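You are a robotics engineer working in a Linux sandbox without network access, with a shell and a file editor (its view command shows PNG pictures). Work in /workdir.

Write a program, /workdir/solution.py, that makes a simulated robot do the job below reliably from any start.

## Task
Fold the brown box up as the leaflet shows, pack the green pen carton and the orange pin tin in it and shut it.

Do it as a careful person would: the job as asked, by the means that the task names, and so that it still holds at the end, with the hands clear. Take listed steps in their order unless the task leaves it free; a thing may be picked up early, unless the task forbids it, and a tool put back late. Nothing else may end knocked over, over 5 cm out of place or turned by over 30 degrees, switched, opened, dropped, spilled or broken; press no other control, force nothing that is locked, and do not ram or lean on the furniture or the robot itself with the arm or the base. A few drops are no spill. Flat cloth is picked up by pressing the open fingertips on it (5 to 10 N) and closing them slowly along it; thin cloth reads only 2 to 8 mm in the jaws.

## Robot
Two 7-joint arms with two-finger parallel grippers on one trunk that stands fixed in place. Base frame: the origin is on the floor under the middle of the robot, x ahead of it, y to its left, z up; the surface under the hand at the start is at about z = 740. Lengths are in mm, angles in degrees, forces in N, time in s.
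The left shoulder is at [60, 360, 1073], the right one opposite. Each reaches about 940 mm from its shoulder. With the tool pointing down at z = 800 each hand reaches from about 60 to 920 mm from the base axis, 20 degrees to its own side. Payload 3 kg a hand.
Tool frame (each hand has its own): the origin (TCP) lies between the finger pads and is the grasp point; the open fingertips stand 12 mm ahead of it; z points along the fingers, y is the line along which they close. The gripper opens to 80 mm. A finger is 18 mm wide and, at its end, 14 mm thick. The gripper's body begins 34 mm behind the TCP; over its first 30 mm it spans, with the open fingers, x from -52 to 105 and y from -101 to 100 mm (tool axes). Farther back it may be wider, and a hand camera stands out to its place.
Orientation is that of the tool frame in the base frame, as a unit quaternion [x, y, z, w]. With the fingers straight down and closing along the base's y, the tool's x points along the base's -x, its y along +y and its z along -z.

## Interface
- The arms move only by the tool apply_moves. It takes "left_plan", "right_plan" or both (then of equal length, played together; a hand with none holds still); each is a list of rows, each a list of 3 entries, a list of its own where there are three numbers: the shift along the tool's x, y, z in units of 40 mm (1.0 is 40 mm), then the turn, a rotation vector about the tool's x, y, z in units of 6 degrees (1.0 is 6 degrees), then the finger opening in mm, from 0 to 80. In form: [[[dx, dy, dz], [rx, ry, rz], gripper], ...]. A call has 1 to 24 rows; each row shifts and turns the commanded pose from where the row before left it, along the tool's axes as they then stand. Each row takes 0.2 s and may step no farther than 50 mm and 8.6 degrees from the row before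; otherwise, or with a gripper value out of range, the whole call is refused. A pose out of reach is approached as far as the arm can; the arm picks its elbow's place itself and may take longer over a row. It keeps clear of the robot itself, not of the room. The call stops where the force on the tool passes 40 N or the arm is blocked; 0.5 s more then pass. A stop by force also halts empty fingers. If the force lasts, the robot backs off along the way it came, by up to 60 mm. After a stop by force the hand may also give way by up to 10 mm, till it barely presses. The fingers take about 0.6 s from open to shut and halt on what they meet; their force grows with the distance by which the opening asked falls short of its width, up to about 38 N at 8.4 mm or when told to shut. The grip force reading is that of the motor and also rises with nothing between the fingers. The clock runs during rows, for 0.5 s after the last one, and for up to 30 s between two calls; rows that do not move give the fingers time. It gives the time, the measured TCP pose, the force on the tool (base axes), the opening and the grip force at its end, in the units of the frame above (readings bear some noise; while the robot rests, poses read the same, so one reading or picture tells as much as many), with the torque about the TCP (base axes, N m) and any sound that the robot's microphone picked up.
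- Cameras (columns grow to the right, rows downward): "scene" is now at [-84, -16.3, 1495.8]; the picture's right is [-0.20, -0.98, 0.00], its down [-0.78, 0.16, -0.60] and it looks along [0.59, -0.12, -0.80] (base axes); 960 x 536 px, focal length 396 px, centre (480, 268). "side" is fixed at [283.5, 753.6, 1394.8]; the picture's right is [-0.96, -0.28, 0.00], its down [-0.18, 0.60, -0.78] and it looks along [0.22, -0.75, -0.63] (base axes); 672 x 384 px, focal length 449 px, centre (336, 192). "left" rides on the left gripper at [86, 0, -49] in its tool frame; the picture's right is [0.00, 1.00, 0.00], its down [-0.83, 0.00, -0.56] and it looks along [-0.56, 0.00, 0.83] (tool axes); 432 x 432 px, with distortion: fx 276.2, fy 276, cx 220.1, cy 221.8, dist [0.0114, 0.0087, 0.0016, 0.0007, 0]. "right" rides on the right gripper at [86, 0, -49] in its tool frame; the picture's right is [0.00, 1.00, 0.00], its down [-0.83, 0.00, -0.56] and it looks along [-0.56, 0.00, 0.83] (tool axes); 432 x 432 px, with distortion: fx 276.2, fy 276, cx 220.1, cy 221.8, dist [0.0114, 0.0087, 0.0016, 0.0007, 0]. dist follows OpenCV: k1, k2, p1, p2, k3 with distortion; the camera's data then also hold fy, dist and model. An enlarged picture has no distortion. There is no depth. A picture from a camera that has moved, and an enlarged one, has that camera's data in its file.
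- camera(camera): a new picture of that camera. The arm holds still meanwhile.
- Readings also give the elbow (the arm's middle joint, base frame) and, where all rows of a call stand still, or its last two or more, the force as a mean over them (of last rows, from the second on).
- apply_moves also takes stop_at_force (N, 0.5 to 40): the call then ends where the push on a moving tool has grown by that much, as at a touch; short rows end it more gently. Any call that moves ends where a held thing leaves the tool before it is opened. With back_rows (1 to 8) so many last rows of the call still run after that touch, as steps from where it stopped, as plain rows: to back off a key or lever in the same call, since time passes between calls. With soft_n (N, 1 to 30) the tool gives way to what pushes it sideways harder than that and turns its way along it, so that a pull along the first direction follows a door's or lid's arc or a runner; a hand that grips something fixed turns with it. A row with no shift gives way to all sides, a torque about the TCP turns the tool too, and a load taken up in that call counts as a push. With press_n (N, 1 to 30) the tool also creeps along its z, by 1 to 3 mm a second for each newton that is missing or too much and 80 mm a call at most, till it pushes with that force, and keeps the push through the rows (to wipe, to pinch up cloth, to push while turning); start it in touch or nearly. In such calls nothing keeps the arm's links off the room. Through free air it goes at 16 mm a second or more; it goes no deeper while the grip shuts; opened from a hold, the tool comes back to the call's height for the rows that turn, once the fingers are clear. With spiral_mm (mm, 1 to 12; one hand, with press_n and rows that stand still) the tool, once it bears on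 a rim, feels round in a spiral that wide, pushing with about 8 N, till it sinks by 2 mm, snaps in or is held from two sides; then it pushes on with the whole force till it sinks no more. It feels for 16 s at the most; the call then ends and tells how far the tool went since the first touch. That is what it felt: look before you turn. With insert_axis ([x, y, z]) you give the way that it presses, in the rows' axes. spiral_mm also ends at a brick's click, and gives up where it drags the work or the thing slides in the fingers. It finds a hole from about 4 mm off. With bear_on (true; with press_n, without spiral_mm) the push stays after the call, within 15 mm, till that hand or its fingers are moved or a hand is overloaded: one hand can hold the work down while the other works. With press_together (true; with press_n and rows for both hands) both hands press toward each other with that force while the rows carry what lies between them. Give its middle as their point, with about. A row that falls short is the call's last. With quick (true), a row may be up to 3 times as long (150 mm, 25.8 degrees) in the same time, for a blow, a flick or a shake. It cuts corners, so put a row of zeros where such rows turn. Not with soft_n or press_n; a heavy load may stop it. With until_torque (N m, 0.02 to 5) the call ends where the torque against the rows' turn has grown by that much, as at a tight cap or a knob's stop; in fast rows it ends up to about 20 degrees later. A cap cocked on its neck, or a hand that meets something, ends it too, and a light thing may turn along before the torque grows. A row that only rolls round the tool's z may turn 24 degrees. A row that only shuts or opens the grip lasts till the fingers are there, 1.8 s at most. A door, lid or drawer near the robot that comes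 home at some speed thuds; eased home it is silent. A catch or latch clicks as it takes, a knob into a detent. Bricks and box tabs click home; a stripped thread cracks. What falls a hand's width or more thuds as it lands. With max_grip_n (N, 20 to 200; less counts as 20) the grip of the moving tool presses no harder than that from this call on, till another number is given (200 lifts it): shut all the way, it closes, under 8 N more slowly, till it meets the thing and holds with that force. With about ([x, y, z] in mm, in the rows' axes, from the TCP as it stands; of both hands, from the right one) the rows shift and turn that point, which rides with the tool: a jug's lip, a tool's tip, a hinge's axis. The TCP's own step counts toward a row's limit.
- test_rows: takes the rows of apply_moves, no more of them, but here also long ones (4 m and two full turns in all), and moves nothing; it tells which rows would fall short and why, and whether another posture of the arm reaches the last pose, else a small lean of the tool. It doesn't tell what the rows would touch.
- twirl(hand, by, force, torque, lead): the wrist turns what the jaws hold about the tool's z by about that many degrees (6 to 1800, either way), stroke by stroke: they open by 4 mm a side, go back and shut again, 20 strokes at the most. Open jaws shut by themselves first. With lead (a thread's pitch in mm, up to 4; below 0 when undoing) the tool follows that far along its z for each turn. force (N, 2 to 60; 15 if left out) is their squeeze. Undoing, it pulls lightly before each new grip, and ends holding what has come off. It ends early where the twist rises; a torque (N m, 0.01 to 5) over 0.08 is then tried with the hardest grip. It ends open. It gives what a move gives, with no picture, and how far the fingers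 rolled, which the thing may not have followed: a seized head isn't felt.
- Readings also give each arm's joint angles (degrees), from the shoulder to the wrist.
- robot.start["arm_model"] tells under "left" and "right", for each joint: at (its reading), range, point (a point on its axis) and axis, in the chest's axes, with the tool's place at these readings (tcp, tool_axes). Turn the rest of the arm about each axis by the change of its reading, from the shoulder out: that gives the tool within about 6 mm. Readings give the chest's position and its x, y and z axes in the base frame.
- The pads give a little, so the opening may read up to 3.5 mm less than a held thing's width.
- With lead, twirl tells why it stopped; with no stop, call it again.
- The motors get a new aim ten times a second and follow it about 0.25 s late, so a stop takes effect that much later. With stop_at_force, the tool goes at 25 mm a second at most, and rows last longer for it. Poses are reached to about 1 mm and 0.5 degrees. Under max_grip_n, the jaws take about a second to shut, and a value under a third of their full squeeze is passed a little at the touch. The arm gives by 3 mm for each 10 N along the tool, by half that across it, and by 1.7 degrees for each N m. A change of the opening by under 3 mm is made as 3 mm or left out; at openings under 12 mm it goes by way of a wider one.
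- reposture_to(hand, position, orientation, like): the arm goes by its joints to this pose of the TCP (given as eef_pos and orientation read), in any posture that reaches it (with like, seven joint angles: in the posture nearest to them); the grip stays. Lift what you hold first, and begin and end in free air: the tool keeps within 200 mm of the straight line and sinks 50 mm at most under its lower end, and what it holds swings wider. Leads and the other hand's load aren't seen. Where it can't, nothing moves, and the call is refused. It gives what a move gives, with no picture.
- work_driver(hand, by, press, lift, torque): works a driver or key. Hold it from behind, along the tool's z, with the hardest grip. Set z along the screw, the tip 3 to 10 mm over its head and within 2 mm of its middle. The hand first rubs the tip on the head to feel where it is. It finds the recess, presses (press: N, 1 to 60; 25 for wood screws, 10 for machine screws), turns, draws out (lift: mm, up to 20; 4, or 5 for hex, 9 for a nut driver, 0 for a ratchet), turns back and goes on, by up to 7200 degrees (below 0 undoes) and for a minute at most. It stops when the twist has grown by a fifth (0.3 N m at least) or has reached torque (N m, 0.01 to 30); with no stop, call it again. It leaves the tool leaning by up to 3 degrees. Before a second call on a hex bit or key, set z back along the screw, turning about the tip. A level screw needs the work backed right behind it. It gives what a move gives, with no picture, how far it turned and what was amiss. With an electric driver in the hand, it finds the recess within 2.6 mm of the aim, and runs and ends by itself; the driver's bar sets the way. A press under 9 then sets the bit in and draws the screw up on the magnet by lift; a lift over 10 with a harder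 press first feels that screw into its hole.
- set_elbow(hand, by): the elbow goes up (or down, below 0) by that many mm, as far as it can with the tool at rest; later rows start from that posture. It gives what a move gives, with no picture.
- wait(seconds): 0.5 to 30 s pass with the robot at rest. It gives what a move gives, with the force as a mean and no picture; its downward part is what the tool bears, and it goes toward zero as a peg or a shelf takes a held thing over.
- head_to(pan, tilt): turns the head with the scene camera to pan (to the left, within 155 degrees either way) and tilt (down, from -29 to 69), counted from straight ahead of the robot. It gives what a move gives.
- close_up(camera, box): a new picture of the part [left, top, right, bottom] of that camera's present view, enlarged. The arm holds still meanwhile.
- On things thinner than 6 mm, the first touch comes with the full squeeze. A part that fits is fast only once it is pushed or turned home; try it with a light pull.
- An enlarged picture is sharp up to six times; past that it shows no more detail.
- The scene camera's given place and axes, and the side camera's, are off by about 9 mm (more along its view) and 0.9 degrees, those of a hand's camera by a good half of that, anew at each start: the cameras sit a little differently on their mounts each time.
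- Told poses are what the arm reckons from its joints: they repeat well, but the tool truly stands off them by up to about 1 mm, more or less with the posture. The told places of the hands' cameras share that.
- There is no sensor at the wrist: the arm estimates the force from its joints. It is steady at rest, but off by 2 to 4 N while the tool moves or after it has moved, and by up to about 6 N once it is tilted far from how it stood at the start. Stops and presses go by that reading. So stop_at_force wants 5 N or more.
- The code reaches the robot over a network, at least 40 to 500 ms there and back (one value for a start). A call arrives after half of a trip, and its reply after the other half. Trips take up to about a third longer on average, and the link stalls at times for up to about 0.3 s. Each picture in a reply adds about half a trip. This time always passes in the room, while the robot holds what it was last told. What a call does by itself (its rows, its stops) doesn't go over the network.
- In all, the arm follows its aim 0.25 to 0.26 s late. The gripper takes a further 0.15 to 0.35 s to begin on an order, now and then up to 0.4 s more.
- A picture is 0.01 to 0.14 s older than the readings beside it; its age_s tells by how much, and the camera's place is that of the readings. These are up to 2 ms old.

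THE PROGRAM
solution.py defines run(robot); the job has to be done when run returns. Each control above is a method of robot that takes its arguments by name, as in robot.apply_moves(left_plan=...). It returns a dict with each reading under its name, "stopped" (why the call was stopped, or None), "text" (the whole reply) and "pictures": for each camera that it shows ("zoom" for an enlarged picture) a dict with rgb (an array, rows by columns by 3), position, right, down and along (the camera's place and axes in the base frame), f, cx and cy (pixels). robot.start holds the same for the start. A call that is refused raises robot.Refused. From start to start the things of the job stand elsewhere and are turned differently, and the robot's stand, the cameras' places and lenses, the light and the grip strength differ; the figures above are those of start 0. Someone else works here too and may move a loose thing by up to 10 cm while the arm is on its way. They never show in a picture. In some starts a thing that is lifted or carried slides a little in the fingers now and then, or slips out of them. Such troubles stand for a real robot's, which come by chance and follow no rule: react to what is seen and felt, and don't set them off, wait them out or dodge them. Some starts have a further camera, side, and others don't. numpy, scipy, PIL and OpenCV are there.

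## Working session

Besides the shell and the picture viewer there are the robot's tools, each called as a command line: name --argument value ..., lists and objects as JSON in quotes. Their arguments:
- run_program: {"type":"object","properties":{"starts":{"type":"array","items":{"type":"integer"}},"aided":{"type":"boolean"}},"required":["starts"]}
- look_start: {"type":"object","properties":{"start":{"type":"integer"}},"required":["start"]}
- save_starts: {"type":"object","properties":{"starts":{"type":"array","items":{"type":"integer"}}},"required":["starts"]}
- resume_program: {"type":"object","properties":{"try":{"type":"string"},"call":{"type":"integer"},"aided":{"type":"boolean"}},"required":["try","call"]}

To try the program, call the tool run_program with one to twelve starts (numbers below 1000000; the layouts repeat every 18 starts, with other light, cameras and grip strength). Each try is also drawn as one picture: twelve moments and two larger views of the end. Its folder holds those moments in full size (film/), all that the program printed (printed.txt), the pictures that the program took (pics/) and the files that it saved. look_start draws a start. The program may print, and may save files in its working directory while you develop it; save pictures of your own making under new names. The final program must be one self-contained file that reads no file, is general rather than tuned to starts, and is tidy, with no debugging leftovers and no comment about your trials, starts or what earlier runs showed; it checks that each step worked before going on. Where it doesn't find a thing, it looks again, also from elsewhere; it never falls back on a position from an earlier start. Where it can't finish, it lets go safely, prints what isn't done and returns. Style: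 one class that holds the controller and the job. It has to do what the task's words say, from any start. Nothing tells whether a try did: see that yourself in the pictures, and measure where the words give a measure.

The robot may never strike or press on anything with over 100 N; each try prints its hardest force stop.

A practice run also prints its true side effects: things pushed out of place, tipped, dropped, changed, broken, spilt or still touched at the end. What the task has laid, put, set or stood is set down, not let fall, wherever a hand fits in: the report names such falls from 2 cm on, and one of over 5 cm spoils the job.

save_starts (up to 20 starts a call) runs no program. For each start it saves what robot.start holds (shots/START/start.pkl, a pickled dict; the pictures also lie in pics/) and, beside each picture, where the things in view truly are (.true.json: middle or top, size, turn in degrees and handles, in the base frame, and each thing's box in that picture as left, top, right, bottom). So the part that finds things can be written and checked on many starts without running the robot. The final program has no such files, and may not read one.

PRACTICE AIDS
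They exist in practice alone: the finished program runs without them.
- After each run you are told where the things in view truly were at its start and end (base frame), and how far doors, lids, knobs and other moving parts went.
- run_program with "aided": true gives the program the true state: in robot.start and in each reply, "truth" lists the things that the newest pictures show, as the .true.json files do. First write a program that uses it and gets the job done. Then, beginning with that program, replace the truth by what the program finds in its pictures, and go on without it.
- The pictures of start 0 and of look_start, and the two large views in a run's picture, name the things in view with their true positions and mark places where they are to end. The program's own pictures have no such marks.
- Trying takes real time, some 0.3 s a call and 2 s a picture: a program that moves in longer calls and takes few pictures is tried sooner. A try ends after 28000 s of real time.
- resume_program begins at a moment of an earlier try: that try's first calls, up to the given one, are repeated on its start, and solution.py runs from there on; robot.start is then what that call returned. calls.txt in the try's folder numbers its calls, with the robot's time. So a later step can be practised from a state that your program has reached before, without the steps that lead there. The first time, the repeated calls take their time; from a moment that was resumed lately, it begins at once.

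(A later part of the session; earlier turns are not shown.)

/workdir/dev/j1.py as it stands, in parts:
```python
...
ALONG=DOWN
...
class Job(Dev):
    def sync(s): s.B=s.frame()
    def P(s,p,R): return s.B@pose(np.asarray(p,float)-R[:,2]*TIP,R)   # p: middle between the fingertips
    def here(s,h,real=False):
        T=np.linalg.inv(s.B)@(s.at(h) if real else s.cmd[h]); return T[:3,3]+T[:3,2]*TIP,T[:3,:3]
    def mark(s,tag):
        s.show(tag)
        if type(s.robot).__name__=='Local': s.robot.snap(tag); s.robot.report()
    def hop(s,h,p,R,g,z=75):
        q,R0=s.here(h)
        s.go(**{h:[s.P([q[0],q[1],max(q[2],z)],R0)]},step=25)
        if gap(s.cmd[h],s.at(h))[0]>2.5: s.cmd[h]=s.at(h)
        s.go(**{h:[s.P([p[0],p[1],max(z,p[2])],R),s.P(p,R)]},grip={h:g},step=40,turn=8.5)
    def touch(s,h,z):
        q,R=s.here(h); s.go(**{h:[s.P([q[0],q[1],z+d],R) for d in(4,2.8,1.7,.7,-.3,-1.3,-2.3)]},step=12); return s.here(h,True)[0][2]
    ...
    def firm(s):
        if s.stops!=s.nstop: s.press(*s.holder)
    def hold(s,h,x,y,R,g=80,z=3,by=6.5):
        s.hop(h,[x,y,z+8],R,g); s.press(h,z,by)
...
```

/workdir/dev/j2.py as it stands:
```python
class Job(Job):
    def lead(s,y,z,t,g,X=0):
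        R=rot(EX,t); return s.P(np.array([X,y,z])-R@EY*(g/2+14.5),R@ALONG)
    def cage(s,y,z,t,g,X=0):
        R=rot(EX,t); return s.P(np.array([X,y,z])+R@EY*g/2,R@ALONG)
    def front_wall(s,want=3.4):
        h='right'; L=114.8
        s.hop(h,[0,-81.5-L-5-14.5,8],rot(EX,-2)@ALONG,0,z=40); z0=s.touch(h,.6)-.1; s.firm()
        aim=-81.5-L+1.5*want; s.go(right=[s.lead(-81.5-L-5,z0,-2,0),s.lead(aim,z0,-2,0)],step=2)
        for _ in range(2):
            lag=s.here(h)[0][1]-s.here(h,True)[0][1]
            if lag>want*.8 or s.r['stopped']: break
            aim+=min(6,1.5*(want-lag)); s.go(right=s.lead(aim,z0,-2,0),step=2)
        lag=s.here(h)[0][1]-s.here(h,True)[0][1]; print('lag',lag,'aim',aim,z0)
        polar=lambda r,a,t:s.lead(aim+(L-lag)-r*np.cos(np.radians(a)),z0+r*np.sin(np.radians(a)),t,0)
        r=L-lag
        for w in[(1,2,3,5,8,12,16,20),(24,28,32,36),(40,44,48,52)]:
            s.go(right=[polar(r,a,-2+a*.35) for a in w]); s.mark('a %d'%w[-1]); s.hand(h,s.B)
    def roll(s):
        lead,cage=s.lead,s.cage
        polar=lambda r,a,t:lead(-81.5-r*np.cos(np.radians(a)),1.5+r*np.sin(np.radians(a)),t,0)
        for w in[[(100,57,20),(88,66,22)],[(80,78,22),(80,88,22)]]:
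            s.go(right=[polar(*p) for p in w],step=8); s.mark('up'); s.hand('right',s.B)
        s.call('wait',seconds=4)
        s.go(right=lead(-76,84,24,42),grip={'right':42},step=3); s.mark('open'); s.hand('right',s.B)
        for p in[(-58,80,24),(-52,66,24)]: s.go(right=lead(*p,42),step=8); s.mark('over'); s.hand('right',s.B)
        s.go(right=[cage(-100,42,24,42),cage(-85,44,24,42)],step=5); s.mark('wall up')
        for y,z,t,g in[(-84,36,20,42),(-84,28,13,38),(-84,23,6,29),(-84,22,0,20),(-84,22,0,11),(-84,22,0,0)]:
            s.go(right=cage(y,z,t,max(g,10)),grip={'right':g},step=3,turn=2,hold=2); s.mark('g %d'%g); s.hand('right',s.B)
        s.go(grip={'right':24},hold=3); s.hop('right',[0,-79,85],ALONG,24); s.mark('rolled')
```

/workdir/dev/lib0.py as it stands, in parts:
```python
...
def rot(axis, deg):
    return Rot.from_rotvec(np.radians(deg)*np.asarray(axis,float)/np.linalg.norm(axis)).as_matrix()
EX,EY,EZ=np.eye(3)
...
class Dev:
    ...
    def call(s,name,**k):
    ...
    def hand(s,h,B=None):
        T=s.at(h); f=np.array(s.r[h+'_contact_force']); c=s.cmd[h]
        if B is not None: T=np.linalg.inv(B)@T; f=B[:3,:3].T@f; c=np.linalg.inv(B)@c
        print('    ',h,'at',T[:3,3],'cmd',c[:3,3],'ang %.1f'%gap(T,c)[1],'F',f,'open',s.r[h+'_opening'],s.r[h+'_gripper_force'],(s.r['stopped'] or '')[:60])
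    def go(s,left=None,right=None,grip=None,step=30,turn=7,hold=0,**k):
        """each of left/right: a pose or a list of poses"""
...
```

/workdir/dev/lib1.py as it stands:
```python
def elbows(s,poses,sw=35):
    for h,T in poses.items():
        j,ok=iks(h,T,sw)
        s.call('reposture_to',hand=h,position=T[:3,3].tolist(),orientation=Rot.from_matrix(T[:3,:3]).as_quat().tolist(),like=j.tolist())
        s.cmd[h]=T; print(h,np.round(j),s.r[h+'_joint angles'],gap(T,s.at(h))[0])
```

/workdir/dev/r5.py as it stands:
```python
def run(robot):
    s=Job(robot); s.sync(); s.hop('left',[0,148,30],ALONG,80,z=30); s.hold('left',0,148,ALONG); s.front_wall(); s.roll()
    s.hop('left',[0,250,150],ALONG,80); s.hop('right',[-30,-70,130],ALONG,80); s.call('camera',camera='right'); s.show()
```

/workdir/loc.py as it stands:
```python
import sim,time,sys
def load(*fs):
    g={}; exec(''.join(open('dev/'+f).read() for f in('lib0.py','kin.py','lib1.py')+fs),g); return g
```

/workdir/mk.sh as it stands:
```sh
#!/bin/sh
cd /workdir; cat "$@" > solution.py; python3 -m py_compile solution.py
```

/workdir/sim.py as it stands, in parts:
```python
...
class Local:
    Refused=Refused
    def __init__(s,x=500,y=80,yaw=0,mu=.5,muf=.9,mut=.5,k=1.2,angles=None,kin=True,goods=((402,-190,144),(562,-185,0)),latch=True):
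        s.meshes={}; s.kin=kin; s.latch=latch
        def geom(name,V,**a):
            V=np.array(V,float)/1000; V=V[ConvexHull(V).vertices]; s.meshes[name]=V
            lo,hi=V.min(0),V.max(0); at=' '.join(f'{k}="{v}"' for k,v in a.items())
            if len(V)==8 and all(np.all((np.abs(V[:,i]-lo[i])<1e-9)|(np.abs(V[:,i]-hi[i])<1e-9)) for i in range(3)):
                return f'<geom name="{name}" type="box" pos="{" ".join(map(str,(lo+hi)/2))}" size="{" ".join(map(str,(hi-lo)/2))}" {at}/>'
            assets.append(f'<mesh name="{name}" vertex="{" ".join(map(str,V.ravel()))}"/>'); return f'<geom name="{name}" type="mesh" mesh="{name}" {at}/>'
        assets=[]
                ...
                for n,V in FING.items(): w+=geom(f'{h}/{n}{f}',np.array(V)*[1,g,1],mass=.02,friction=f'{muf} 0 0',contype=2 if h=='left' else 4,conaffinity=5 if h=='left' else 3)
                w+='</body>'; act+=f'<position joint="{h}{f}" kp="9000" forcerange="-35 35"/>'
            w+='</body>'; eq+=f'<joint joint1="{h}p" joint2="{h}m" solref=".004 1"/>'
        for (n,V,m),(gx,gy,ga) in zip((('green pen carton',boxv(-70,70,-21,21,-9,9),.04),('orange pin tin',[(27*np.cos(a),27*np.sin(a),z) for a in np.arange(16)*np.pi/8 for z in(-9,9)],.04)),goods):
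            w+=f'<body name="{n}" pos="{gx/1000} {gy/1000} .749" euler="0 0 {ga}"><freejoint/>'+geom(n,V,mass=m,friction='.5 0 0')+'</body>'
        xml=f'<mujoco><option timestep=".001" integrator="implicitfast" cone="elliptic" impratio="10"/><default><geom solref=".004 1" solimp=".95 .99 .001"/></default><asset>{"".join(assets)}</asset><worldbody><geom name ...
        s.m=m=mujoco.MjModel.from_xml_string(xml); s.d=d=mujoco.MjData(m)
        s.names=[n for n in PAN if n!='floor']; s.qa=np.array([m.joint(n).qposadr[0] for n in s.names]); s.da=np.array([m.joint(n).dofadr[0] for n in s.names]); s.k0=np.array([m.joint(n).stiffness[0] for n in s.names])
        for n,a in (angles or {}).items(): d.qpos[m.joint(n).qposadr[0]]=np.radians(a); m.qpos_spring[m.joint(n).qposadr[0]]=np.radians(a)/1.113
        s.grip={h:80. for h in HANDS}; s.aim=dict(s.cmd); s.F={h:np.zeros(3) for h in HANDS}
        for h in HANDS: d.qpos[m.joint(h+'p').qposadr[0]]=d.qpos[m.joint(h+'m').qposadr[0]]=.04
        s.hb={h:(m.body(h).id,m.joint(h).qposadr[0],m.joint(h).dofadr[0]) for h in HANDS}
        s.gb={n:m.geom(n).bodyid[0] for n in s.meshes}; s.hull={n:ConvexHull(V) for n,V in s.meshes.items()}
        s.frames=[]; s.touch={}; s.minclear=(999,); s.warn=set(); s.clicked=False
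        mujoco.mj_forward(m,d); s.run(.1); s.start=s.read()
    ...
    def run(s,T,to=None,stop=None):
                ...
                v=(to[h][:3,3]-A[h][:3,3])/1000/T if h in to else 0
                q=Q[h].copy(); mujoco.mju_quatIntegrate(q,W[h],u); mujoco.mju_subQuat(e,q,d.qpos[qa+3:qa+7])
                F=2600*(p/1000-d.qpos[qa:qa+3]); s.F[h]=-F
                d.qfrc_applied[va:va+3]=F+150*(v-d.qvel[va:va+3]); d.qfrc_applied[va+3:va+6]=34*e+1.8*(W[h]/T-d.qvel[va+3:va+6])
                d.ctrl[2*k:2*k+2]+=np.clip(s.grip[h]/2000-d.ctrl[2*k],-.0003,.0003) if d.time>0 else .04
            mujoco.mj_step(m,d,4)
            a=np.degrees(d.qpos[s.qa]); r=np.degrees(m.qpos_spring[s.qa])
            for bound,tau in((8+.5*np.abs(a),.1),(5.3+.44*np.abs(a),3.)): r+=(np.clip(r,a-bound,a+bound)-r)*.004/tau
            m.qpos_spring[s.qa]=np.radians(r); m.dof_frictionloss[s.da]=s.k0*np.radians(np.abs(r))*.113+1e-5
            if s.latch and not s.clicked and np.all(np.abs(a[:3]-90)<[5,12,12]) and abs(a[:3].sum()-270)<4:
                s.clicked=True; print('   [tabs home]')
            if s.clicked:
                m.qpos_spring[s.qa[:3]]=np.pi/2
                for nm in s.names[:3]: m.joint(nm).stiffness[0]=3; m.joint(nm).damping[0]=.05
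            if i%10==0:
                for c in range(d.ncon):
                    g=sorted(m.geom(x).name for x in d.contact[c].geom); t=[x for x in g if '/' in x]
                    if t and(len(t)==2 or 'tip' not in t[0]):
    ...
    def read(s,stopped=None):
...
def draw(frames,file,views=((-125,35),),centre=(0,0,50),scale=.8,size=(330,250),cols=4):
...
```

resume_program --try "033_start9" --call 70 --aided true

```text
start 9: the program ran to its end; ended at 215 s after 34 calls; force stops 0; side effects: none; picture: runs/036_start9/film.png
truly, at the start (base frame, mm): brown box middle [372.0, 118.0, 741.0], turned 0.0 degrees; green pen carton middle [333.0, -199.0, 749.0], turned -70.0 degrees; brown box inside top [372.0, 120.0, 743.0], turned 0.0 degrees; orange pin tin middle [494.0, -201.0, 749.0], turned 127.0 degrees; brown box right back ear middle [491.0, 226.0, 741.0], turned to 0.0 degrees (shut 90.0, open 0.0); brown box right lid wing middle [480.0, 335.0, 741.0], turned to 0.0 degrees (shut 90.0, open 0.0); brown box right side middle [491.0, 119.0, 741.0], turned to 0.0 degrees (shut 90.0, open 0.0); brown box back wall middle [372.0, 228.0, 741.0], turned to -0.0 degrees (shut 90.0, open 0.0); brown box lid middle [371.0, 332.0, 741.0], turned to 0.0 degrees (shut 90.0, open 0.0); brown box inner wall middle [372.0, -52.0, 741.0], turned to -0.0 degrees (shut 90.0, open 0.0); brown box right front ear middle [491.0, 11.0, 741.0], turned to -0.0 degrees (shut 90.0, open 0.0); brown box wall top middle [372.0, -22.0, 741.0], turned to -0.0 degrees (shut 90.0, open 0.0); brown box front wall middle [372.0, 9.0, 741.0], turned to -0.0 degrees (shut 90.0, open 0.0); brown box lid flap middle [371.0, 431.0, 741.0], turned to 0.0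 degrees (shut 90.0, open 0.0); box leaflet middle [820.0, 38.0, 873.0], turned -81.0 degrees; brown box left back ear middle [253.0, 226.0, 741.0], turned to 0.0 degrees (shut 90.0, open 0.0)
truly, at the end (base frame, mm): brown box middle [375.0, 116.0, 742.0], turned 0.0 degrees; green pen carton middle [333.0, -199.0, 749.0], turned -70.0 degrees; brown box inside top [375.0, 118.0, 743.0], turned 0.0 degrees; orange pin tin middle [494.0, -201.0, 749.0], turned 127.0 degrees; brown box inner wall middle [375.0, -7.0, 789.0], turned to 3.8 degrees (shut 90.0, open 0.0); brown box left front ear middle [305.0, 38.0, 775.0], turned to 89.7 degrees (shut 90.0, open 0.0); brown box wall top middle [375.0, -17.0, 761.0], turned to 90.4 degrees (shut 90.0, open 0.0); brown box front wall middle [375.0, 8.0, 749.0], turned to 16.7 degrees (shut 90.0, open 0.0); brown box right front ear middle [445.0, 36.0, 776.0], turned to 86.3 degrees (shut 90.0, open 0.0); brown box left side middle [276.0, 116.0, 768.0], turned to 75.9 degrees (shut 90.0, open 0.0); brown box lid middle [374.0, 329.0, 741.0], turned to 0.0 degrees (shut 90.0, open 0.0); brown box lid flap middle [373.0, 429.0, 742.0], turned to 0.0 degrees (shut 90.0, open 0.0); brown box right side middle [473.0, 117.0, 768.0], turned to 75.1 degrees (shut 90.0, open 0.0); brown box right lid wing middle [482.0, 333.0, 742.0], turned to 0.2 degrees (shut 90.0, open 0.0); brown box left lid wing middle [266.0, 332.0, 742.0], turned to 0.2 degrees (shut 90.0, open 0.0); brown box back wall middle [374.0, 225.0, 741.0], turned to -0.0 degrees (shut 90.0, open 0.0)
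truly, parts that move: brown box right back ear turns from 90 (shut) to 0 (open) degrees: 0 at the start, -0.6 to 0 on the way, -0.6 at the end; brown box right lid wing turns from 90 (shut) to 0 (open) degrees: 0 at the start, 0 to 0.2 on the way, 0.2 at the end; brown box right side turns from 90 (shut) to 0 (open) degrees: 0 at the start, 0 to 82 on the way, 75.1 at the end; brown box back wall turns from 90 (shut) to 0 (open) degrees: -0 at the start, -0 to -0 on the way, -0 at the end; brown box lid turns from 90 (shut) to 0 (open) degrees: 0 at the start, 0 to 0 on the way, 0 at the end; brown box inner wall turns from 90 (shut) to 0 (open) degrees: -0 at the start, -0 to 15.2 on the way, 3.8 at the end; brown box right front ear turns from 90 (shut) to 0 (open) degrees: -0 at the start, -0 to 121.9 on the way, 86.3 at the end; brown box wall top turns from 90 (shut) to 0 (open) degrees: -0 at the start, -0 to 152.6 on the way, 90.4 at the end
  0.  -186.4   74.9] ang 0.4 F [-1.  -6.1  0.9] open 0.0 19.6 
#13 t=178.7 a 52 375,116 0.0 0 RFE=86 RS?=82 LBE=-8 FW=37 WT=16 LFE=90 IW=14
     right at [   0.  -167.3   95.9] cmd [   0.  -165.8   95.5] ang 0.2 F [-2.2 -3.7  3. ] open 0.0 19.6 
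#14 t=180.5 up 375,116 0.0 0 RFE=86 RS?=82 LBE=-8 FW=23 WT=66 LFE=90 IW=15
     right at [   0.  -135.8   88.1] cmd [   0.  -135.3   87.9] ang 0.2 F [-2.5 -2.6  4.2] open 0.0 19.4 
#15 t=182.2 up 375,116 0.0 0 RFE=86 RS=82 LBE=-8 FW=35 WT=83 LFE=90 IW=14
     right at [   0.4 -102.5   87.5] cmd [   0.  -102.3   87.4] ang 0.2 F [-1.1 -1.1  2.1] open 0.0 19.6 
#17 t=188.7 open 375,116 0.0 0 RFE=86 RS=82 LBE=-8 FW=20 WT=72 LFE=90 IW=6
     right at [   0.4 -114.1   81.4] cmd [   0.  -113.4   80.8] ang 0.3 F [-0.1 -0.9  1.8] open 42.2 0.2 
#18 t=190.0 over 375,116 0.0 0 RFE=86 RS?=82 LBE=-8 FW=26 WT=91 LFE=90 IW=10 LS=84
     right at [  0.1 -96.1  76.7] cmd [  0.  -95.4  76.8] ang 0.3 F [-0.2 -0.8  2.7] open 42.5 0.3 
#19 t=191.1 over 375,116 0.0 0 RFE=87 RS=82 LBE=-8 FW=19 WT=115 LFE=90 IW=11 LS?=84
     right at [  0.5 -90.1  62.9] cmd [  0.  -89.4  62.8] ang 0.3 F [-0.3 -1.3  2.4] open 42.5 0.8 
#20 t=192.9 wall up 375,116 0.0 0 RFE=122 RS=78 LBE=-8 FW=31 WT=126 LFE=123 IW=9 LS=79
#21 t=194.9 g 42 375,116 0.0 0 RFE=113 RS=76 LBE=-8 FW=23 WT=137 LFE=114 IW=9 LS=76
     right at [  0.3 -70.3  55.2] cmd [  0.  -68.5  54.7] ang 0.4 F [-0.4 -4.1  2.6] open 43.0 2.0 
#22 t=196.8 g 38 375,116 0.0 0 RFE=108 RS=75 LBE=-8 FW=16 WT=144 LFE=108 IW=9 LS=76
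     right at [  0.4 -69.4  45.2] cmd [  0.  -68.3  44.3] ang 0.3 F [ 0.2 -3.8  2.7] open 38.5 1.4 
#23 t=198.7 g 29 375,116 0.0 0 RFE=106 RS=75 LBE=-8 FW=11 WT=150 LFE=106 IW=9 LS=76
     right at [  0.6 -70.9  37.3] cmd [  0.  -70.9  36.7] ang 0.4 F [0.  0.4 2.3] open 29.5 0.1 
#24 t=200.5 g 20 375,116 0.0 0 RFE=105 RS=75 LBE=-8 FW=10 WT=151 LFE=105 IW=9 LS=76
     right at [  0.4 -74.4  34.7] cmd [  0.  -74.   34.3] ang 0.4 F [0.  1.  2.9] open 20.5 0.1 
#25 t=202.0 g 11 375,116 0.0 0 RFE=108 RS=75 LBE=-8 FW=11 WT=152 LFE=108 IW=9 LS=76
     right at [  0.4 -78.8  34.4] cmd [  0.  -78.5  34.3] ang 0.6 F [-1.6 -1.3  2.9] open 11.5 0.4 
#26 t=203.8 g 0 375,116 0.0 0 RFE=103 RS=75 LBE=-8 FW=8 WT=153 LFE=103 IW=9 LS=76
     right at [  0.4 -78.6  34.9] cmd [  0.  -79.   34.3] ang 0.5 F [-1.7  0.9  3.3] open 0.0 17.4 
#29 t=208.3 rolled 375,116 0.0 0 RFE=86 RS?=75 LBE=-8 FW=17 WT=90 LFE=90 IW=4 LS=76
#34 t=214.2  375,116 0.0 0 RFE=86 RS=75 LBE?=-8 FW=17 WT=90 LFE=90 IW=4 LS=76
```

```bash
cd /workdir; head -12 runs/036_start9/printed.txt; python3 - <<'E'
import re
s=open('dev/j2.py').read()
s=s.replace("for w in[(1,2,3,5,8,12,16,20),(24,28,32,36),(40,44,48,52)]:\n            s.go(right=[polar(r,a,-2+a*.35) for a in w])",
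"for w in[(1,2,3,5,8,12,16,20),(24,28,32,36),(40,44,48,52),(56,60,64,68),(72,76,80,84)]:\n            s.go(right=[polar(r+np.interp(a,[20,45],[0,1.5]),a,min(22,-2+a*.35)) for a in w])")
s=s.replace("for w in[[(100,57,20),(88,66,22)],[(80,78,22),(80,88,22)]]:","for w in[[(100,87,22)],[(90,88,22),(80,88,22)]]:")
s=s.replace("""s.go(right=lead(-76,84,24,42),grip={'right':42},step=3); s.mark('open'); s.hand('right',s.B)
        for p in[(-58,80,24),(-52,66,24)]: s.go(right=lead(*p,42),step=8); s.mark('over'); s.hand('right',s.B)
        s.go(right=[cage(-100,42,24,42),cage(-85,44,24,42)],step=5); s.mark('wall up')
        for y,z,t,g in[(-84,36,20,42),""","""for p in[(-72,81,24),(-61,74,24),(-54,64,24)]: s.go(right=lead(*p,0),step=4); s.mark('over'); s.hand('right',s.B)
        s.go(right=lead(-50,62,26,20),grip={'right':20},step=1.5); s.mark('open'); s.hand('right',s.B)
        for y,z,t,g in[(-84,44,24,34),(-84,36,20,42),""")
open('dev/j2.py','w').write(s)
E
./mk.sh dev/lib0.py dev/kin.py dev/lib1.py dev/j1.py dev/j2.py dev/r5.py
```

```text
lag 3.4514381911179157 aim -191.20000000000002 0.0048452406423265815
#11 t=175.6 a 20 375,116 0.0 0 RFE=86 RS?=82 LBE=-8 FW=10 WT=9 LFE=90 IW=9
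     right at [   0.  -202.7   48. ] cmd [   0.  -200.    49.1] ang 0.6 F [-1.4 -6.2  0.5] open 0.0 19.1 
#12 t=177.1 a 36 375,116 0.0 0 RFE=86 RS?=82 LBE=-8 FW=22 WT=14 LFE=90 IW=13
     right at [  -0.1 -188.1   74.4] cmd [   0.  -186.4   74.9] ang 0.4 F [-1.  -6.1  0.9] open 0.0 19.6 
#13 t=178.7 a 52 375,116 0.0 0 RFE=86 RS?=82 LBE=-8 FW=37 WT=16 LFE=90 IW=14
     right at [   0.  -167.3   95.9] cmd [   0.  -165.8   95.5] ang 0.2 F [-2.2 -3.7  3. ] open 0.0 19.6 
#14 t=180.5 up 375,116 0.0 0 RFE=86 RS?=82 LBE=-8 FW=23 WT=66 LFE=90 IW=15
     right at [   0.  -135.8   88.1] cmd [   0.  -135.3   87.9] ang 0.2 F [-2.5 -2.6  4.2] open 0.0 19.4 
#15 t=182.2 up 375,116 0.0 0 RFE=86 RS=82 LBE=-8 FW=35 WT=83 LFE=90 IW=14
     right at [   0.4 -102.5   87.5] cmd [   0.  -102.3   87.4] ang 0.2 F [-1.1 -1.1  2.1] open 0.0 19.6 
#17 t=188.7 open 375,116 0.0 0 RFE=86 RS=82 LBE=-8 FW=20 WT=72 LFE=90 IW=6
```

resume_program --try "033_start9" --call 70 --aided true

```text
start 9: the program ran to its end; ended at 219 s after 37 calls; force stops 0; side effects: none; picture: runs/037_start9/film.png
truly, at the start (base frame, mm): brown box middle [372.0, 118.0, 741.0], turned 0.0 degrees; green pen carton middle [333.0, -199.0, 749.0], turned -70.0 degrees; brown box inside top [372.0, 120.0, 743.0], turned 0.0 degrees; orange pin tin middle [494.0, -201.0, 749.0], turned 127.0 degrees; brown box right back ear middle [491.0, 226.0, 741.0], turned to 0.0 degrees (shut 90.0, open 0.0); brown box right lid wing middle [480.0, 335.0, 741.0], turned to 0.0 degrees (shut 90.0, open 0.0); brown box right side middle [491.0, 119.0, 741.0], turned to 0.0 degrees (shut 90.0, open 0.0); brown box back wall middle [372.0, 228.0, 741.0], turned to -0.0 degrees (shut 90.0, open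 0.0); brown box lid middle [371.0, 332.0, 741.0], turned to 0.0 degrees (shut 90.0, open 0.0); brown box inner wall middle [372.0, -52.0, 741.0], turned to -0.0 degrees (shut 90.0, open 0.0); brown box right front ear middle [491.0, 11.0, 741.0], turned to -0.0 degrees (shut 90.0, open 0.0); brown box wall top middle [372.0, -22.0, 741.0], turned to -0.0 degrees (shut 90.0, open 0.0); brown box front wall middle [372.0, 9.0, 741.0], turned to -0.0 degrees (shut 90.0, open 0.0); brown box lid flap middle [371.0, 431.0, 741.0], turned to 0.0 degrees (shut 90.0, open 0.0); box leaflet middle [820.0, 38.0, 873.0], turned -81.0 degrees; brown box left back ear middle [253.0, 226.0, 741.0], turned to 0.0 degrees (shut 90.0, open 0.0)
truly, at the end (base frame, mm): brown box middle [374.0, 116.0, 742.0], turned 0.0 degrees; green pen carton middle [333.0, -199.0, 749.0], turned -70.0 degrees; brown box inside top [374.0, 118.0, 743.0], turned 0.0 degrees; orange pin tin middle [494.0, -201.0, 749.0], turned 127.0 degrees; brown box left front ear middle [309.0, 37.0, 772.0], turned to 89.6 degrees (shut 90.0, open 0.0); brown box front wall middle [375.0, 7.0, 746.0], turned to 10.2 degrees (shut 90.0, open 0.0); brown box right front ear middle [441.0, 36.0, 773.0], turned to 86.2 degrees (shut 90.0, open 0.0); brown box left side middle [280.0, 116.0, 769.0], turned to 83.9 degrees (shut 90.0, open 0.0); brown box wall top middle [375.0, -23.0, 752.0], turned to -1.3 degrees (shut 90.0, open 0.0); brown box inner wall middle [375.0, -53.0, 756.0], turned to -1.0 degrees (shut 90.0, open 0.0); brown box lid middle [374.0, 329.0, 741.0], turned to 0.0 degrees (shut 90.0, open 0.0); brown box lid flap middle [373.0, 429.0, 742.0], turned to 0.0 degrees (shut 90.0, open 0.0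); brown box right side middle [470.0, 116.0, 769.0], turned to 82.0 degrees (shut 90.0, open 0.0); brown box right lid wing middle [482.0, 333.0, 742.0], turned to 0.2 degrees (shut 90.0, open 0.0); brown box left lid wing middle [266.0, 332.0, 742.0], turned to 0.2 degrees (shut 90.0, open 0.0); brown box back wall middle [374.0, 225.0, 742.0], turned to -0.0 degrees (shut 90.0, open 0.0)
truly, parts that move: brown box right back ear turns from 90 (shut) to 0 (open) degrees: 0 at the start, -0.6 to 0 on the way, -0.6 at the end; brown box right lid wing turns from 90 (shut) to 0 (open) degrees: 0 at the start, 0 to 0.2 on the way, 0.2 at the end; brown box right side turns from 90 (shut) to 0 (open) degrees: 0 at the start, 0 to 82 on the way, 82 at the end; brown box back wall turns from 90 (shut) to 0 (open) degrees: -0 at the start, -0 to 0.1 on the way, -0 at the end; brown box lid turns from 90 (shut) to 0 (open) degrees: 0 at the start, 0 to 0 on the way, 0 at the end; brown box inner wall turns from 90 (shut) to 0 (open) degrees: -0 at the start, -1 to 12.3 on the way, -1 at the end; brown box right front ear turns from 90 (shut) to 0 (open) degrees: -0 at the start, -0 to 86.3 on the way, 86.2 at the end; brown box wall top turns from 90 (shut) to 0 (open) degrees: -0 at the start, -1.3 to 13.3 on the way, -1.3 at the end
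 -109.4  118.5] ang 0.4 F [-1.6  0.5  1.3] open 0.0 20.0 
#16 t=182.9 up 375,116 0.0 0 RFE=86 RS?=82 LBE=-8 FW=10 WT=-1 LFE=90 LS=84
     right at [   0.3 -105.1  107. ] cmd [   0.  -104.8  107.3] ang 0.5 F [-0.6  0.6  1. ] open 0.0 19.5 
#17 t=184.4 up 375,116 0.0 0 RFE=86 RS=82 LBE=-8 FW=10 WT=-1 LFE=90 LS?=84
     right at [   0.4 -101.6   87.3] cmd [   0.  -102.3   87.4] ang 0.6 F [0.1 0.9 0.4] open 0.0 19.4 
#19 t=190.8 over 375,116 0.0 0 RFE=86 RS?=82 LBE=-8 FW=10 WT=-1 LFE=90 LS=84
     right at [ -0.2 -90.3  86.5] cmd [  0.  -90.2  86.3] ang 0.3 F [0.  0.1 2. ] open 0.0 19.9 
#20 t=192.3 over 375,116 0.0 0 RFE=86 RS=82 LBE=-8 FW=10 WT=-1 LFE=90 LS?=84
     right at [  0.1 -79.1  79. ] cmd [  0.  -79.2  79.3] ang 0.3 F [-1.3  0.3 -0.1] open 0.0 19.2 
#21 t=193.8 over 375,116 0.0 0 RFE=86 RS=82 LBE=-8 FW=10 WT=-1 LFE=90 LS=84
     right at [  0.3 -72.   69.4] cmd [  0.  -72.2  69.3] ang 0.3 F [-1.1  1.5  0.7] open 0.0 19.8 
#22 t=195.8 open 375,116 0.0 0 RFE=86 RS=82 LBE=-8 FW=10 WT=-1 LFE=90 LS=84
     right at [  0.3 -76.9  62.3] cmd [  0.  -77.4  62.3] ang 0.3 F [-1.3  0.1  0.1] open 20.0 0.1 
#23 t=197.3 g 34 375,116 0.0 0 RFE=86 RS=82 LBE=-8 FW=10 WT=-1 LFE=90 LS=84
     right at [  0.4 -73.2  61.8] cmd [  0.  -73.5  62.2] ang 0.3 F [0.7 0.6 0.9] open 34.0 0.1 
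#24 t=199.0 g 42 375,116 0.0 0 RFE=86 RS=82 LBE=-8 FW=10 WT=-1 LFE=90 LS=84
     right at [  0.3 -68.1  54.6] cmd [  0.  -68.5  54.7] ang 0.3 F [-1.2  0.6 -0.8] open 42.0 0.0 
#25 t=201.0 g 38 375,116 0.0 0 RFE=86 RS=82 LBE=-8 FW=10 WT=-1 LFE=90 LS=84
     right at [  0.1 -68.5  44.3] cmd [  0.  -68.3  44.3] ang 0.4 F [-0.5 -0.7  1. ] open 38.0 0.1 
#26 t=203.0 g 29 375,116 0.0 0 RFE=86 RS=82 LBE=-8 FW=10 WT=-1 LFE=90 LS=84
     right at [ -0.1 -70.9  37.1] cmd [  0.  -70.9  36.7] ang 0.4 F [-0.6 -0.5  1.6] open 29.0 0.0 
#27 t=204.7 g 20 375,116 0.0 0 RFE=86 RS=82 LBE=-8 FW=10 WT=-1 LFE=90 LS=84
     right at [  0.6 -73.9  34.4] cmd [  0.  -74.   34.3] ang 0.6 F [ 0.3 -0.9  0.8] open 20.0 0.0 
#28 t=206.3 g 11 375,116 0.0 0 RFE=86 RS=82 LBE=-8 FW=10 WT=-1 LFE=90 LS=84
     right at [  0.3 -78.3  34.5] cmd [  0.  -78.5  34.3] ang 0.5 F [-0.3  0.4 -1.1] open 11.0 0.0 
#29 t=208.1 g 0 375,116 0.0 0 RFE=86 RS=82 LBE=-8 FW=10 WT=-1 LFE=90 LS=84
     right at [  0.1 -78.4  34.6] cmd [  0.  -79.   34.3] ang 0.5 F [-0.3  0.4 -0.9] open 0.0 19.6 
#32 t=212.6 rolled 375,116 0.0 0 RFE=86 RS?=82 LBE=-8 FW=10 WT=-1 LFE=90 LS=84
#37 t=218.3  374,116 0.0 0 RFE=86 RS=82 LBE?=-8 FW=10 WT=-1 LFE=90 LS=84
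```

```bash
cd /workdir; head -9 runs/037_start9/printed.txt; cat > dev/j2.py <<'E'
class Job(Job):
    def lead(s,y,z,t,g,X=0):
        R=rot(EX,t); return s.P(np.array([X,y,z])-R@EY*(g/2+14.5),R@ALONG)
    def cage(s,y,z,t,g,X=0):
        R=rot(EX,t); return s.P(np.array([X,y,z])+R@EY*g/2,R@ALONG)
    def front_wall(s,want=3.4):
        h='right'; L=114.8
        s.hop(h,[0,-81.5-L-5-14.5,8],rot(EX,-2)@ALONG,0,z=40); z0=s.touch(h,.6)-.1; s.firm()
        aim=-81.5-L+1.5*want; s.go(right=[s.lead(-81.5-L-5,z0,-2,0),s.lead(aim,z0,-2,0)],step=2)
        for _ in range(2):
            lag=s.here(h)[0][1]-s.here(h,True)[0][1]
            if lag>want*.8 or s.r['stopped']: break
            aim+=min(6,1.5*(want-lag)); s.go(right=s.lead(aim,z0,-2,0),step=2)
        lag=s.here(h)[0][1]-s.here(h,True)[0][1]; print('lag',lag,'aim',aim,z0)
        polar=lambda r,a,t:s.lead(aim+(L-lag)-r*np.cos(np.radians(a)),z0+r*np.sin(np.radians(a)),t,0)
        r=L-lag
        s.go(right=[polar(r,a,-2+a*.35) for a in(1,2,3,5,8,*range(12,45,4))]); s.mark('a44'); s.call('wait',seconds=2)
        s.go(right=[polar(r,36,11),polar(r+10,28,14),s.lead(-210,25,20,0),s.lead(-205,10,22,0)],step=12); s.mark('set')
        t=22; face=lambda a:s.lead(-81.5-(L-2)*np.cos(np.radians(a))+12*np.sin(np.radians(t)),1.5+(L-2)*np.sin(np.radians(a))-12*np.cos(np.radians(t)),t,0)
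        for w in[(10,15,20,25,30),(35,40,45,50,55,60)]: s.go(right=[face(a) for a in w]); s.mark('a%d'%w[-1])
    def roll(s):
        lead,cage=s.lead,s.cage
        polar=lambda r,a,t:lead(-81.5-r*np.cos(np.radians(a)),1.5+r*np.sin(np.radians(a)),t,0)
        for w in[[(101,70,22),(100,80,22)],[(92,86,22),(82,90,22),(80,92,22)]]:
            s.go(right=[polar(*p) for p in w],step=8); s.mark('up')
        s.call('wait',seconds=4)
        for p in[(-70,80,24),(-61,74,24),(-54,64,24)]: s.go(right=lead(*p,0),step=4); s.mark('over'); s.hand('right',s.B)
        s.go(right=lead(-50,62,26,20),grip={'right':20},step=1.5); s.mark('open')
        for y,z,t,g in[(-84,44,24,34),(-84,36,20,42),(-84,28,13,38),(-84,23,6,29),(-84,22,0,20),(-84,22,0,11),(-84,22,0,0)]:
            s.go(right=cage(y,z,t,max(g,10)),grip={'right':g},step=3,turn=2,hold=2); s.mark('g %d'%g); s.hand('right',s.B)
        s.go(grip={'right':24},hold=3); s.hop('right',[0,-79,85],ALONG,24); s.mark('rolled')
E
./mk.sh dev/lib0.py dev/kin.py dev/lib1.py dev/j1.py dev/j2.py dev/r5.py
```

```text
lag 3.1514856049084017 aim -191.20000000000002 0.004845226109526729
#11 t=175.6 a 20 374,116 0.0 0 RFE=86 RS?=82 LBE=-8 FW=10 WT=10 LFE=90 IW=9
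     right at [  -0.1 -202.4   48.1] cmd [   0.  -200.    49.2] ang 0.6 F [-1.2 -6.6  0.6] open 0.0 19.1 
#12 t=177.1 a 36 374,116 0.0 0 RFE=86 RS?=82 LBE=-8 FW=22 WT=13 LFE=90 IW=12
     right at [   0.1 -188.5   75.1] cmd [   0.  -187.2   75.6] ang 0.4 F [-1.3 -5.   0.1] open 0.0 19.6 
#13 t=178.7 a 52 375,116 0.0 0 RFE=86 RS?=82 LBE=-8 FW=10 WT=-1 LFE=90
     right at [  -0.2 -166.2   97.3] cmd [   0.  -166.6   96.9] ang 0.4 F [0.2 1.  0.2] open 0.0 19.7 
#14 t=180.2 a 68 375,116 0.0 0 RFE=86 RS?=82 LBE=-8 FW=10 WT=-1 LFE=90
     right at [   0.  -140.3  111.1] cmd [   0.  -140.   110.9] ang 0.4 F [-0.5 -0.1  0.6] open 0.0 19.7 
```

resume_program --try "033_start9" --call 70 --aided true

```text
start 9: the program ran to its end; ended at 224 s after 37 calls; force stops 1, the hardest at 40 N; side effects: none; picture: runs/038_start9/film.png
truly, at the start (base frame, mm): brown box middle [372.0, 118.0, 741.0], turned 0.0 degrees; green pen carton middle [333.0, -199.0, 749.0], turned -70.0 degrees; brown box inside top [372.0, 120.0, 743.0], turned 0.0 degrees; orange pin tin middle [494.0, -201.0, 749.0], turned 127.0 degrees; brown box right back ear middle [491.0, 226.0, 741.0], turned to 0.0 degrees (shut 90.0, open 0.0); brown box right lid wing middle [480.0, 335.0, 741.0], turned to 0.0 degrees (shut 90.0, open 0.0); brown box right side middle [491.0, 119.0, 741.0], turned to 0.0 degrees (shut 90.0, open 0.0); brown box back wall middle [372.0, 228.0, 741.0], turned to -0.0 degrees (shut 90.0, open 0.0); brown box lid middle [371.0, 332.0, 741.0], turned to 0.0 degrees (shut 90.0, open 0.0); brown box inner wall middle [372.0, -52.0, 741.0], turned to -0.0 degrees (shut 90.0, open 0.0); brown box right front ear middle [491.0, 11.0, 741.0],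 turned to -0.0 degrees (shut 90.0, open 0.0); brown box wall top middle [372.0, -22.0, 741.0], turned to -0.0 degrees (shut 90.0, open 0.0); brown box front wall middle [372.0, 9.0, 741.0], turned to -0.0 degrees (shut 90.0, open 0.0); brown box lid flap middle [371.0, 431.0, 741.0], turned to 0.0 degrees (shut 90.0, open 0.0); box leaflet middle [820.0, 38.0, 873.0], turned -81.0 degrees; brown box left back ear middle [253.0, 226.0, 741.0], turned to 0.0 degrees (shut 90.0, open 0.0)
truly, at the end (base frame, mm): brown box middle [375.0, 262.0, 742.0], turned 0.0 degrees; green pen carton middle [332.0, -199.0, 749.0], turned -70.0 degrees; brown box inside top [375.0, 263.0, 743.0], turned 0.0 degrees; orange pin tin middle [494.0, -201.0, 749.0], turned 127.0 degrees; brown box inner wall middle [375.0, 100.0, 780.0], turned to 1.3 degrees (shut 90.0, open 0.0); brown box wall top middle [375.0, 127.0, 765.0], turned to 5.8 degrees (shut 90.0, open 0.0); brown box back wall middle [375.0, 371.0, 741.0], turned to -0.0 degrees (shut 90.0, open 0.0); brown box right back ear middle [471.0, 369.0, 769.0], turned to -0.5 degrees (shut 90.0, open 0.0); brown box left back ear middle [276.0, 369.0, 768.0], turned to -7.6 degrees (shut 90.0, open 0.0); brown box front wall middle [375.0, 155.0, 753.0], turned to 23.4 degrees (shut 90.0, open 0.0); brown box left front ear middle [310.0, 183.0, 772.0], turned to 88.7 degrees (shut 90.0, open 0.0); brown box left side middle [280.0, 262.0, 769.0], turned to 83.7 degrees (shut 90.0, open 0.0); brown box right side middle [471.0, 262.0, 769.0], turned to 80.9 degrees (shut 90.0, open 0.0); brown box lid middle [375.0, 475.0, 741.0], turned to 0.0 degrees (shut 90.0, open 0.0); brown box right front ear middle [442.0, 181.0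, 773.0], turned to 85.2 degrees (shut 90.0, open 0.0); brown box left lid wing middle [267.0, 478.0, 742.0], turned to 0.3 degrees (shut 90.0, open 0.0)
truly, parts that move: brown box right back ear turns from 90 (shut) to 0 (open) degrees: 0 at the start, -0.6 to 0 on the way, -0.5 at the end; brown box right lid wing turns from 90 (shut) to 0 (open) degrees: 0 at the start, 0 to 0.2 on the way, 0.2 at the end; brown box right side turns from 90 (shut) to 0 (open) degrees: 0 at the start, 0 to 82 on the way, 80.9 at the end; brown box back wall turns from 90 (shut) to 0 (open) degrees: -0 at the start, -0 to 2.2 on the way, -0 at the end; brown box lid turns from 90 (shut) to 0 (open) degrees: 0 at the start, 0 to 0.3 on the way, 0 at the end; brown box inner wall turns from 90 (shut) to 0 (open) degrees: -0 at the start, -0 to 13.8 on the way, 1.3 at the end; brown box right front ear turns from 90 (shut) to 0 (open) degrees: -0 at the start, -0 to 86.3 on the way, 85.2 at the end; brown box wall top turns from 90 (shut) to 0 (open) degrees: -0 at the start, -0 to 17.3 on the way, 5.8 at the end

#13 t=182.3 set 374,116 0.0 0 RFE=86 RS?=82 LBE=-8 FW=10 WT=5 LFE=90
  STOP#14 stopped in row 2 (right hand): the force [[2.0, 1.0, 1.0], [-0.0, 1.0, 2.0]]
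#14 t=183.5 a30 374,116 0.0 0 RFE=86 RS?=82 LBE=-8 FW=10 WT=5 LFE=90
#15 t=185.6 a60 375,136 0.0 3 BW=2 RFE=86 RS?=82 LBE=-8 FW=35 WT=13 LFE=89 IW=8 LS=84
#16 t=187.5 up 374,146 0.0 1 RFE=86 RS?=82 LBE=-8 FW=53 WT=12 LFE=89 IW=7 LS=84
#17 t=190.1 up 375,183 0.0 0 RFE=85 RS=81 LBE=-8 FW=45 WT=10 LFE=89 IW=5 LS=84
#19 t=196.1 over 375,193 0.0 0 RFE=85 RS=81 LBE=-8 FW=44 WT=10 LFE=89 IW=5 LS=84
     right at [ -1.1 -89.3  84.4] cmd [  0.  -88.2  85.3] ang 0.3 F [-0.2 -0.4  1.4] open 0.0 0.1 
#20 t=197.5 over 375,206 0.0 0 RFE=85 RS=81 LBE=-8 FW=42 WT=9 LFE=89 IW=4 LS=84
     right at [ -0.7 -79.9  78.1] cmd [  0.  -79.2  79.3] ang 0.2 F [0.3 0.1 0.7] open 0.0 0.1 
#21 t=199.0 over 375,219 0.0 0 RFE=85 RS=81 LBE=-8 FW=37 WT=8 LFE=89 IW=4 LS=84
     right at [ -1.6 -73.   68.7] cmd [  0.  -72.2  69.3] ang 0.3 F [-1.4 -0.7  0. ] open 0.0 0.1 
#22 t=201.0 open 375,226 0.0 0 RFE=85 RS=81 LBE=-8 FW=35 WT=8 LFE=89 IW=3 LS=84
#23 t=202.6 g 34 375,233 0.0 0 RFE=85 RS=81 LBE=-8 FW=37 WT=9 LFE=89 IW=4 LS=84
     right at [ -1.5 -74.3  61.7] cmd [  0.  -73.5  62.2] ang 0.3 F [-0.2 -2.8  0.5] open 33.8 0.0 
#24 t=204.3 g 42 375,251 0.0 0 RFE=85 RS=81 LBE=-8 FW=32 WT=8 LFE=89 IW=3 LS=84
     right at [ -1.4 -69.2  54. ] cmd [  0.  -68.5  54.7] ang 0.2 F [ 0.1 -0.2 -1.1] open 41.5 0.1 
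#25 t=206.2 g 38 375,262 0.0 0 RFE=85 RS=81 LBE=-8 FW=24 WT=6 LFE=89 IW=2 LS=84
     right at [ -1.  -69.   43.5] cmd [  0.  -68.3  44.3] ang 0.3 F [-0.9  0.4 -1.1] open 37.5 0.0 
#26 t=208.2 g 29 375,262 0.0 0 RFE=85 RS=81 LBE=-8 FW=24 WT=6 LFE=89 IW=1 LS=84
     right at [ -1.4 -71.8  36.3] cmd [  0.  -70.9  36.7] ang 0.3 F [-0.6  0.1 -0.6] open 28.5 0.1 
#27 t=209.9 g 20 375,262 0.0 0 RFE=85 RS=81 LBE=-8 FW=24 WT=6 LFE=89 IW=1 LS=84
     right at [ -1.1 -75.   33.7] cmd [  0.  -74.   34.3] ang 0.2 F [0.3 0.1 0.1] open 19.5 0.1 
#28 t=211.4 g 11 375,262 0.0 0 RFE=85 RS=81 LBE=-8 FW=24 WT=6 LFE=89 IW=1 LS=84
     right at [ -0.7 -79.6  33.4] cmd [  0.  -78.5  34.3] ang 0.2 F [-0.8 -0.8 -0.4] open 10.5 0.0 
#29 t=213.2 g 0 375,262 0.0 0 RFE=85 RS=81 LBE=-8 FW=24 WT=6 LFE=89 IW=1 LS=84
     right at [ -1.  -80.1  33.3] cmd [  0.  -79.   34.3] ang 0.2 F [-0.5  0.7  0. ] open 0.0 19.9 
#32 t=217.7 rolled 375,262 0.0 0 RFE=85 RS=81 LBE=-8 FW=23 WT=6 LFE=89 IW=1 LS=84
#37 t=223.8  375,262 0.0 0 RFE=85 RS=81 LBE=-8 FW=23 WT=6 LFE=89 IW=1 LS=84
```

```bash
cd /workdir; python3 - <<'E'
s=open('sim.py').read()
s=s.replace("mu=.5,muf=.9,mut=.5,k=1.2","mu=.5,muf=1.15,mut=.4,k=4.0")
s=s.replace("""            m.qpos_spring[s.qa]=np.radians(r); m.dof_frictionloss[s.da]=s.k0*np.radians(np.abs(r))*.113+1e-5
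""","""            s.amax=np.maximum(s.amax,np.abs(a)); kk=s.k0*16/np.maximum(16,8+.5*s.amax)*(1+.0015*s.amax); m.jnt_stiffness[s.ja]=kk; m.dof_damping[s.da]=kk*.03
            m.qpos_spring[s.qa]=np.radians(r); m.dof_frictionloss[s.da]=kk*np.radians(np.abs(r))*.113+1e-5
""")
s=s.replace("        for n,a in (angles or {}).items(): d.qpos","        s.ja=np.array([m.joint(n).id for n in s.names]); s.amax=np.array([(angles or {}).get(n,0)/.62+6 for n in s.names])\n        for n,a in (angles or {}).items(): d.qpos")
open('sim.py','w').write(s)
s=open('dev/j2.py').read()
s=s.replace("s.lead(-210,25,20,0),s.lead(-205,10,22,0)]","s.lead(-210,25,14,0),s.lead(-205,9,12,0)]")
s=s.replace("t=22; face=lambda a:s.lead(-81.5-(L-2)*np.cos(np.radians(a))+12*np.sin(np.radians(t)),1.5+(L-2)*np.sin(np.radians(a))-12*np.cos(np.radians(t)),t,0)",
"tl=lambda a:min(22,a+2); face=lambda a:s.lead(-81.5-(L-2)*np.cos(np.radians(a))+12*np.sin(np.radians(tl(a))),1.5+(L-2)*np.sin(np.radians(a))-12*np.cos(np.radians(tl(a))),tl(a),0)")
open('dev/j2.py','w').write(s)
E
cat > t5.py <<'E'
from loc import *
import sys,io,contextlib,numpy as np
g=load('j1.py','j2.py')
A={'left side':84,'right side':82,'left front ear':90,'right front ear':86}
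r=sim.Local(400,100,0,angles=A); s=g['Job'](r); s.sync(); g['elbows'](s,dict(left=s.P([45,150,150],g['ALONG']),right=s.P([0,-200,150],g['ALONG'])))
s.hold('left',0,148,g['ALONG']); s.front_wall(); s.roll()
sim.draw(r.frames,'m1.png',views=((180,0),),centre=(0,-110,60),scale=1.3,size=(300,230),cols=5)
E
time python3 t5.py | grep -v 'right at'
```

```text
left [-87.  35.  97. 152. -52.  46.  53.] [-87.3, 35.1, 97.0, 152.0, -52.0, 46.4, 52.6] 0.0
right [-58.  35.  91. 147. -51.  47.  74.] [-58.4, 34.8, 91.3, 147.1, -51.3, 47.0, 73.6] 0.0
lag 3.977837727238011 aim -191.20000000000002 0.4065320742716342
#11 t=22.6 a44 400,101 0 0 FW=9 WT=3 IW=3 LS=82 LFE=88 RS=80 RFE=84
#13 t=27.3 set 400,101 0 0 FW=6 WT=1 LS=82 LFE=88 RS=80 RFE=84
#14 t=29.0 a30 400,102 0 0 FW=19 WT=10 IW=10 LS=82 LFE=88 RS=80 RFE=84
#15 t=30.9 a60 400,102 0 0 FW=48 WT=13 IW=11 LS=82 LFE=88 RS=80 RFE=84
#16 t=32.8 up 400,102 0 0 FW=68 WT=13 IW=12 LS=82 LFE=88 RS=80 RFE=85
#17 t=34.5 up 400,102 0 0 FW=85 WT=11 IW=8 LS=82 LFE=89 RS=79 RFE=89
#19 t=39.8 over 400,102 0 0 FW=90 WT=12 IW=9 LS=82 LFE=92 RS=79 RFE=92
#20 t=41.1 over 400,102 0 0 FW=91 WT=28 IW=15 LS=82 LFE=96 RS=79 RFE=95
#21 t=42.6 over 400,102 0 0 FW=92 WT=49 IW=15 LS=81 LFE=101 RS=80 RFE=102
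#22 t=44.5 open 400,103 0 0 FW=94 WT=52 IW=11 LS=79 LFE=109 RS=79 RFE=109
#23 t=46.0 g 34 400,104 0 0 FW=97 WT=52 IW=12 LS=77 LFE=120 RS=77 RFE=120
#24 t=47.7 g 42 400,104 0 0 FW=98 WT=56 IW=15 LS=78 LFE=128 RS=78 RFE=128
  !#25 stopped: force
  STOP#25 stopped: force [[-0.0, 0.0, 0.0], [0.0, -4.0, 8.0]]
#25 t=48.4 g 38 400,105 0 0 FW=96 WT=52 IW=13 LS=76 LFE=118 RS=76 RFE=118
  !#26 stopped: force
  STOP#26 stopped: force [[-0.0, 0.0, 0.0], [0.0, -3.0, 7.0]]
#26 t=49.8 g 29 400,106 0 0 FW=94 WT=56 IW=14 LS=79 LFE=113 RS=79 RFE=113
  !#27 stopped: force
  STOP#27 stopped: force [[0.0, 0.0, 0.0], [0.0, -1.0, 10.0]]
#27 t=51.4 g 20 400,106 0 0 FW=90 WT=67 IW=13 LS=86 LFE=98 RS=86 RFE=98
  !#28 stopped: force
  STOP#28 stopped: force [[-0.0, 0.0, 0.0], [0.0, -1.0, 6.0]]
#28 t=52.8 g 11 400,106 0 0 FW=84 WT=73 IW=15 LS=86 LFE=89 RS=86 RFE=89
  !#29 stopped: force
  STOP#29 stopped: force [[0.0, -0.0, 0.0], [0.0, -0.0, 6.0]]
#29 t=54.4 g 0 400,106 0 0 FW=77 WT=80 IW=16 LS=86 LFE=88 RS=86 RFE=88
#32 t=57.9 rolled 400,157 0 0 FW=54 WT=40 IW=5 LS=84 LFE=90 RS=82 RFE=86
real	0m30.753s
user	0m30.244s
sys	0m0.230s
```

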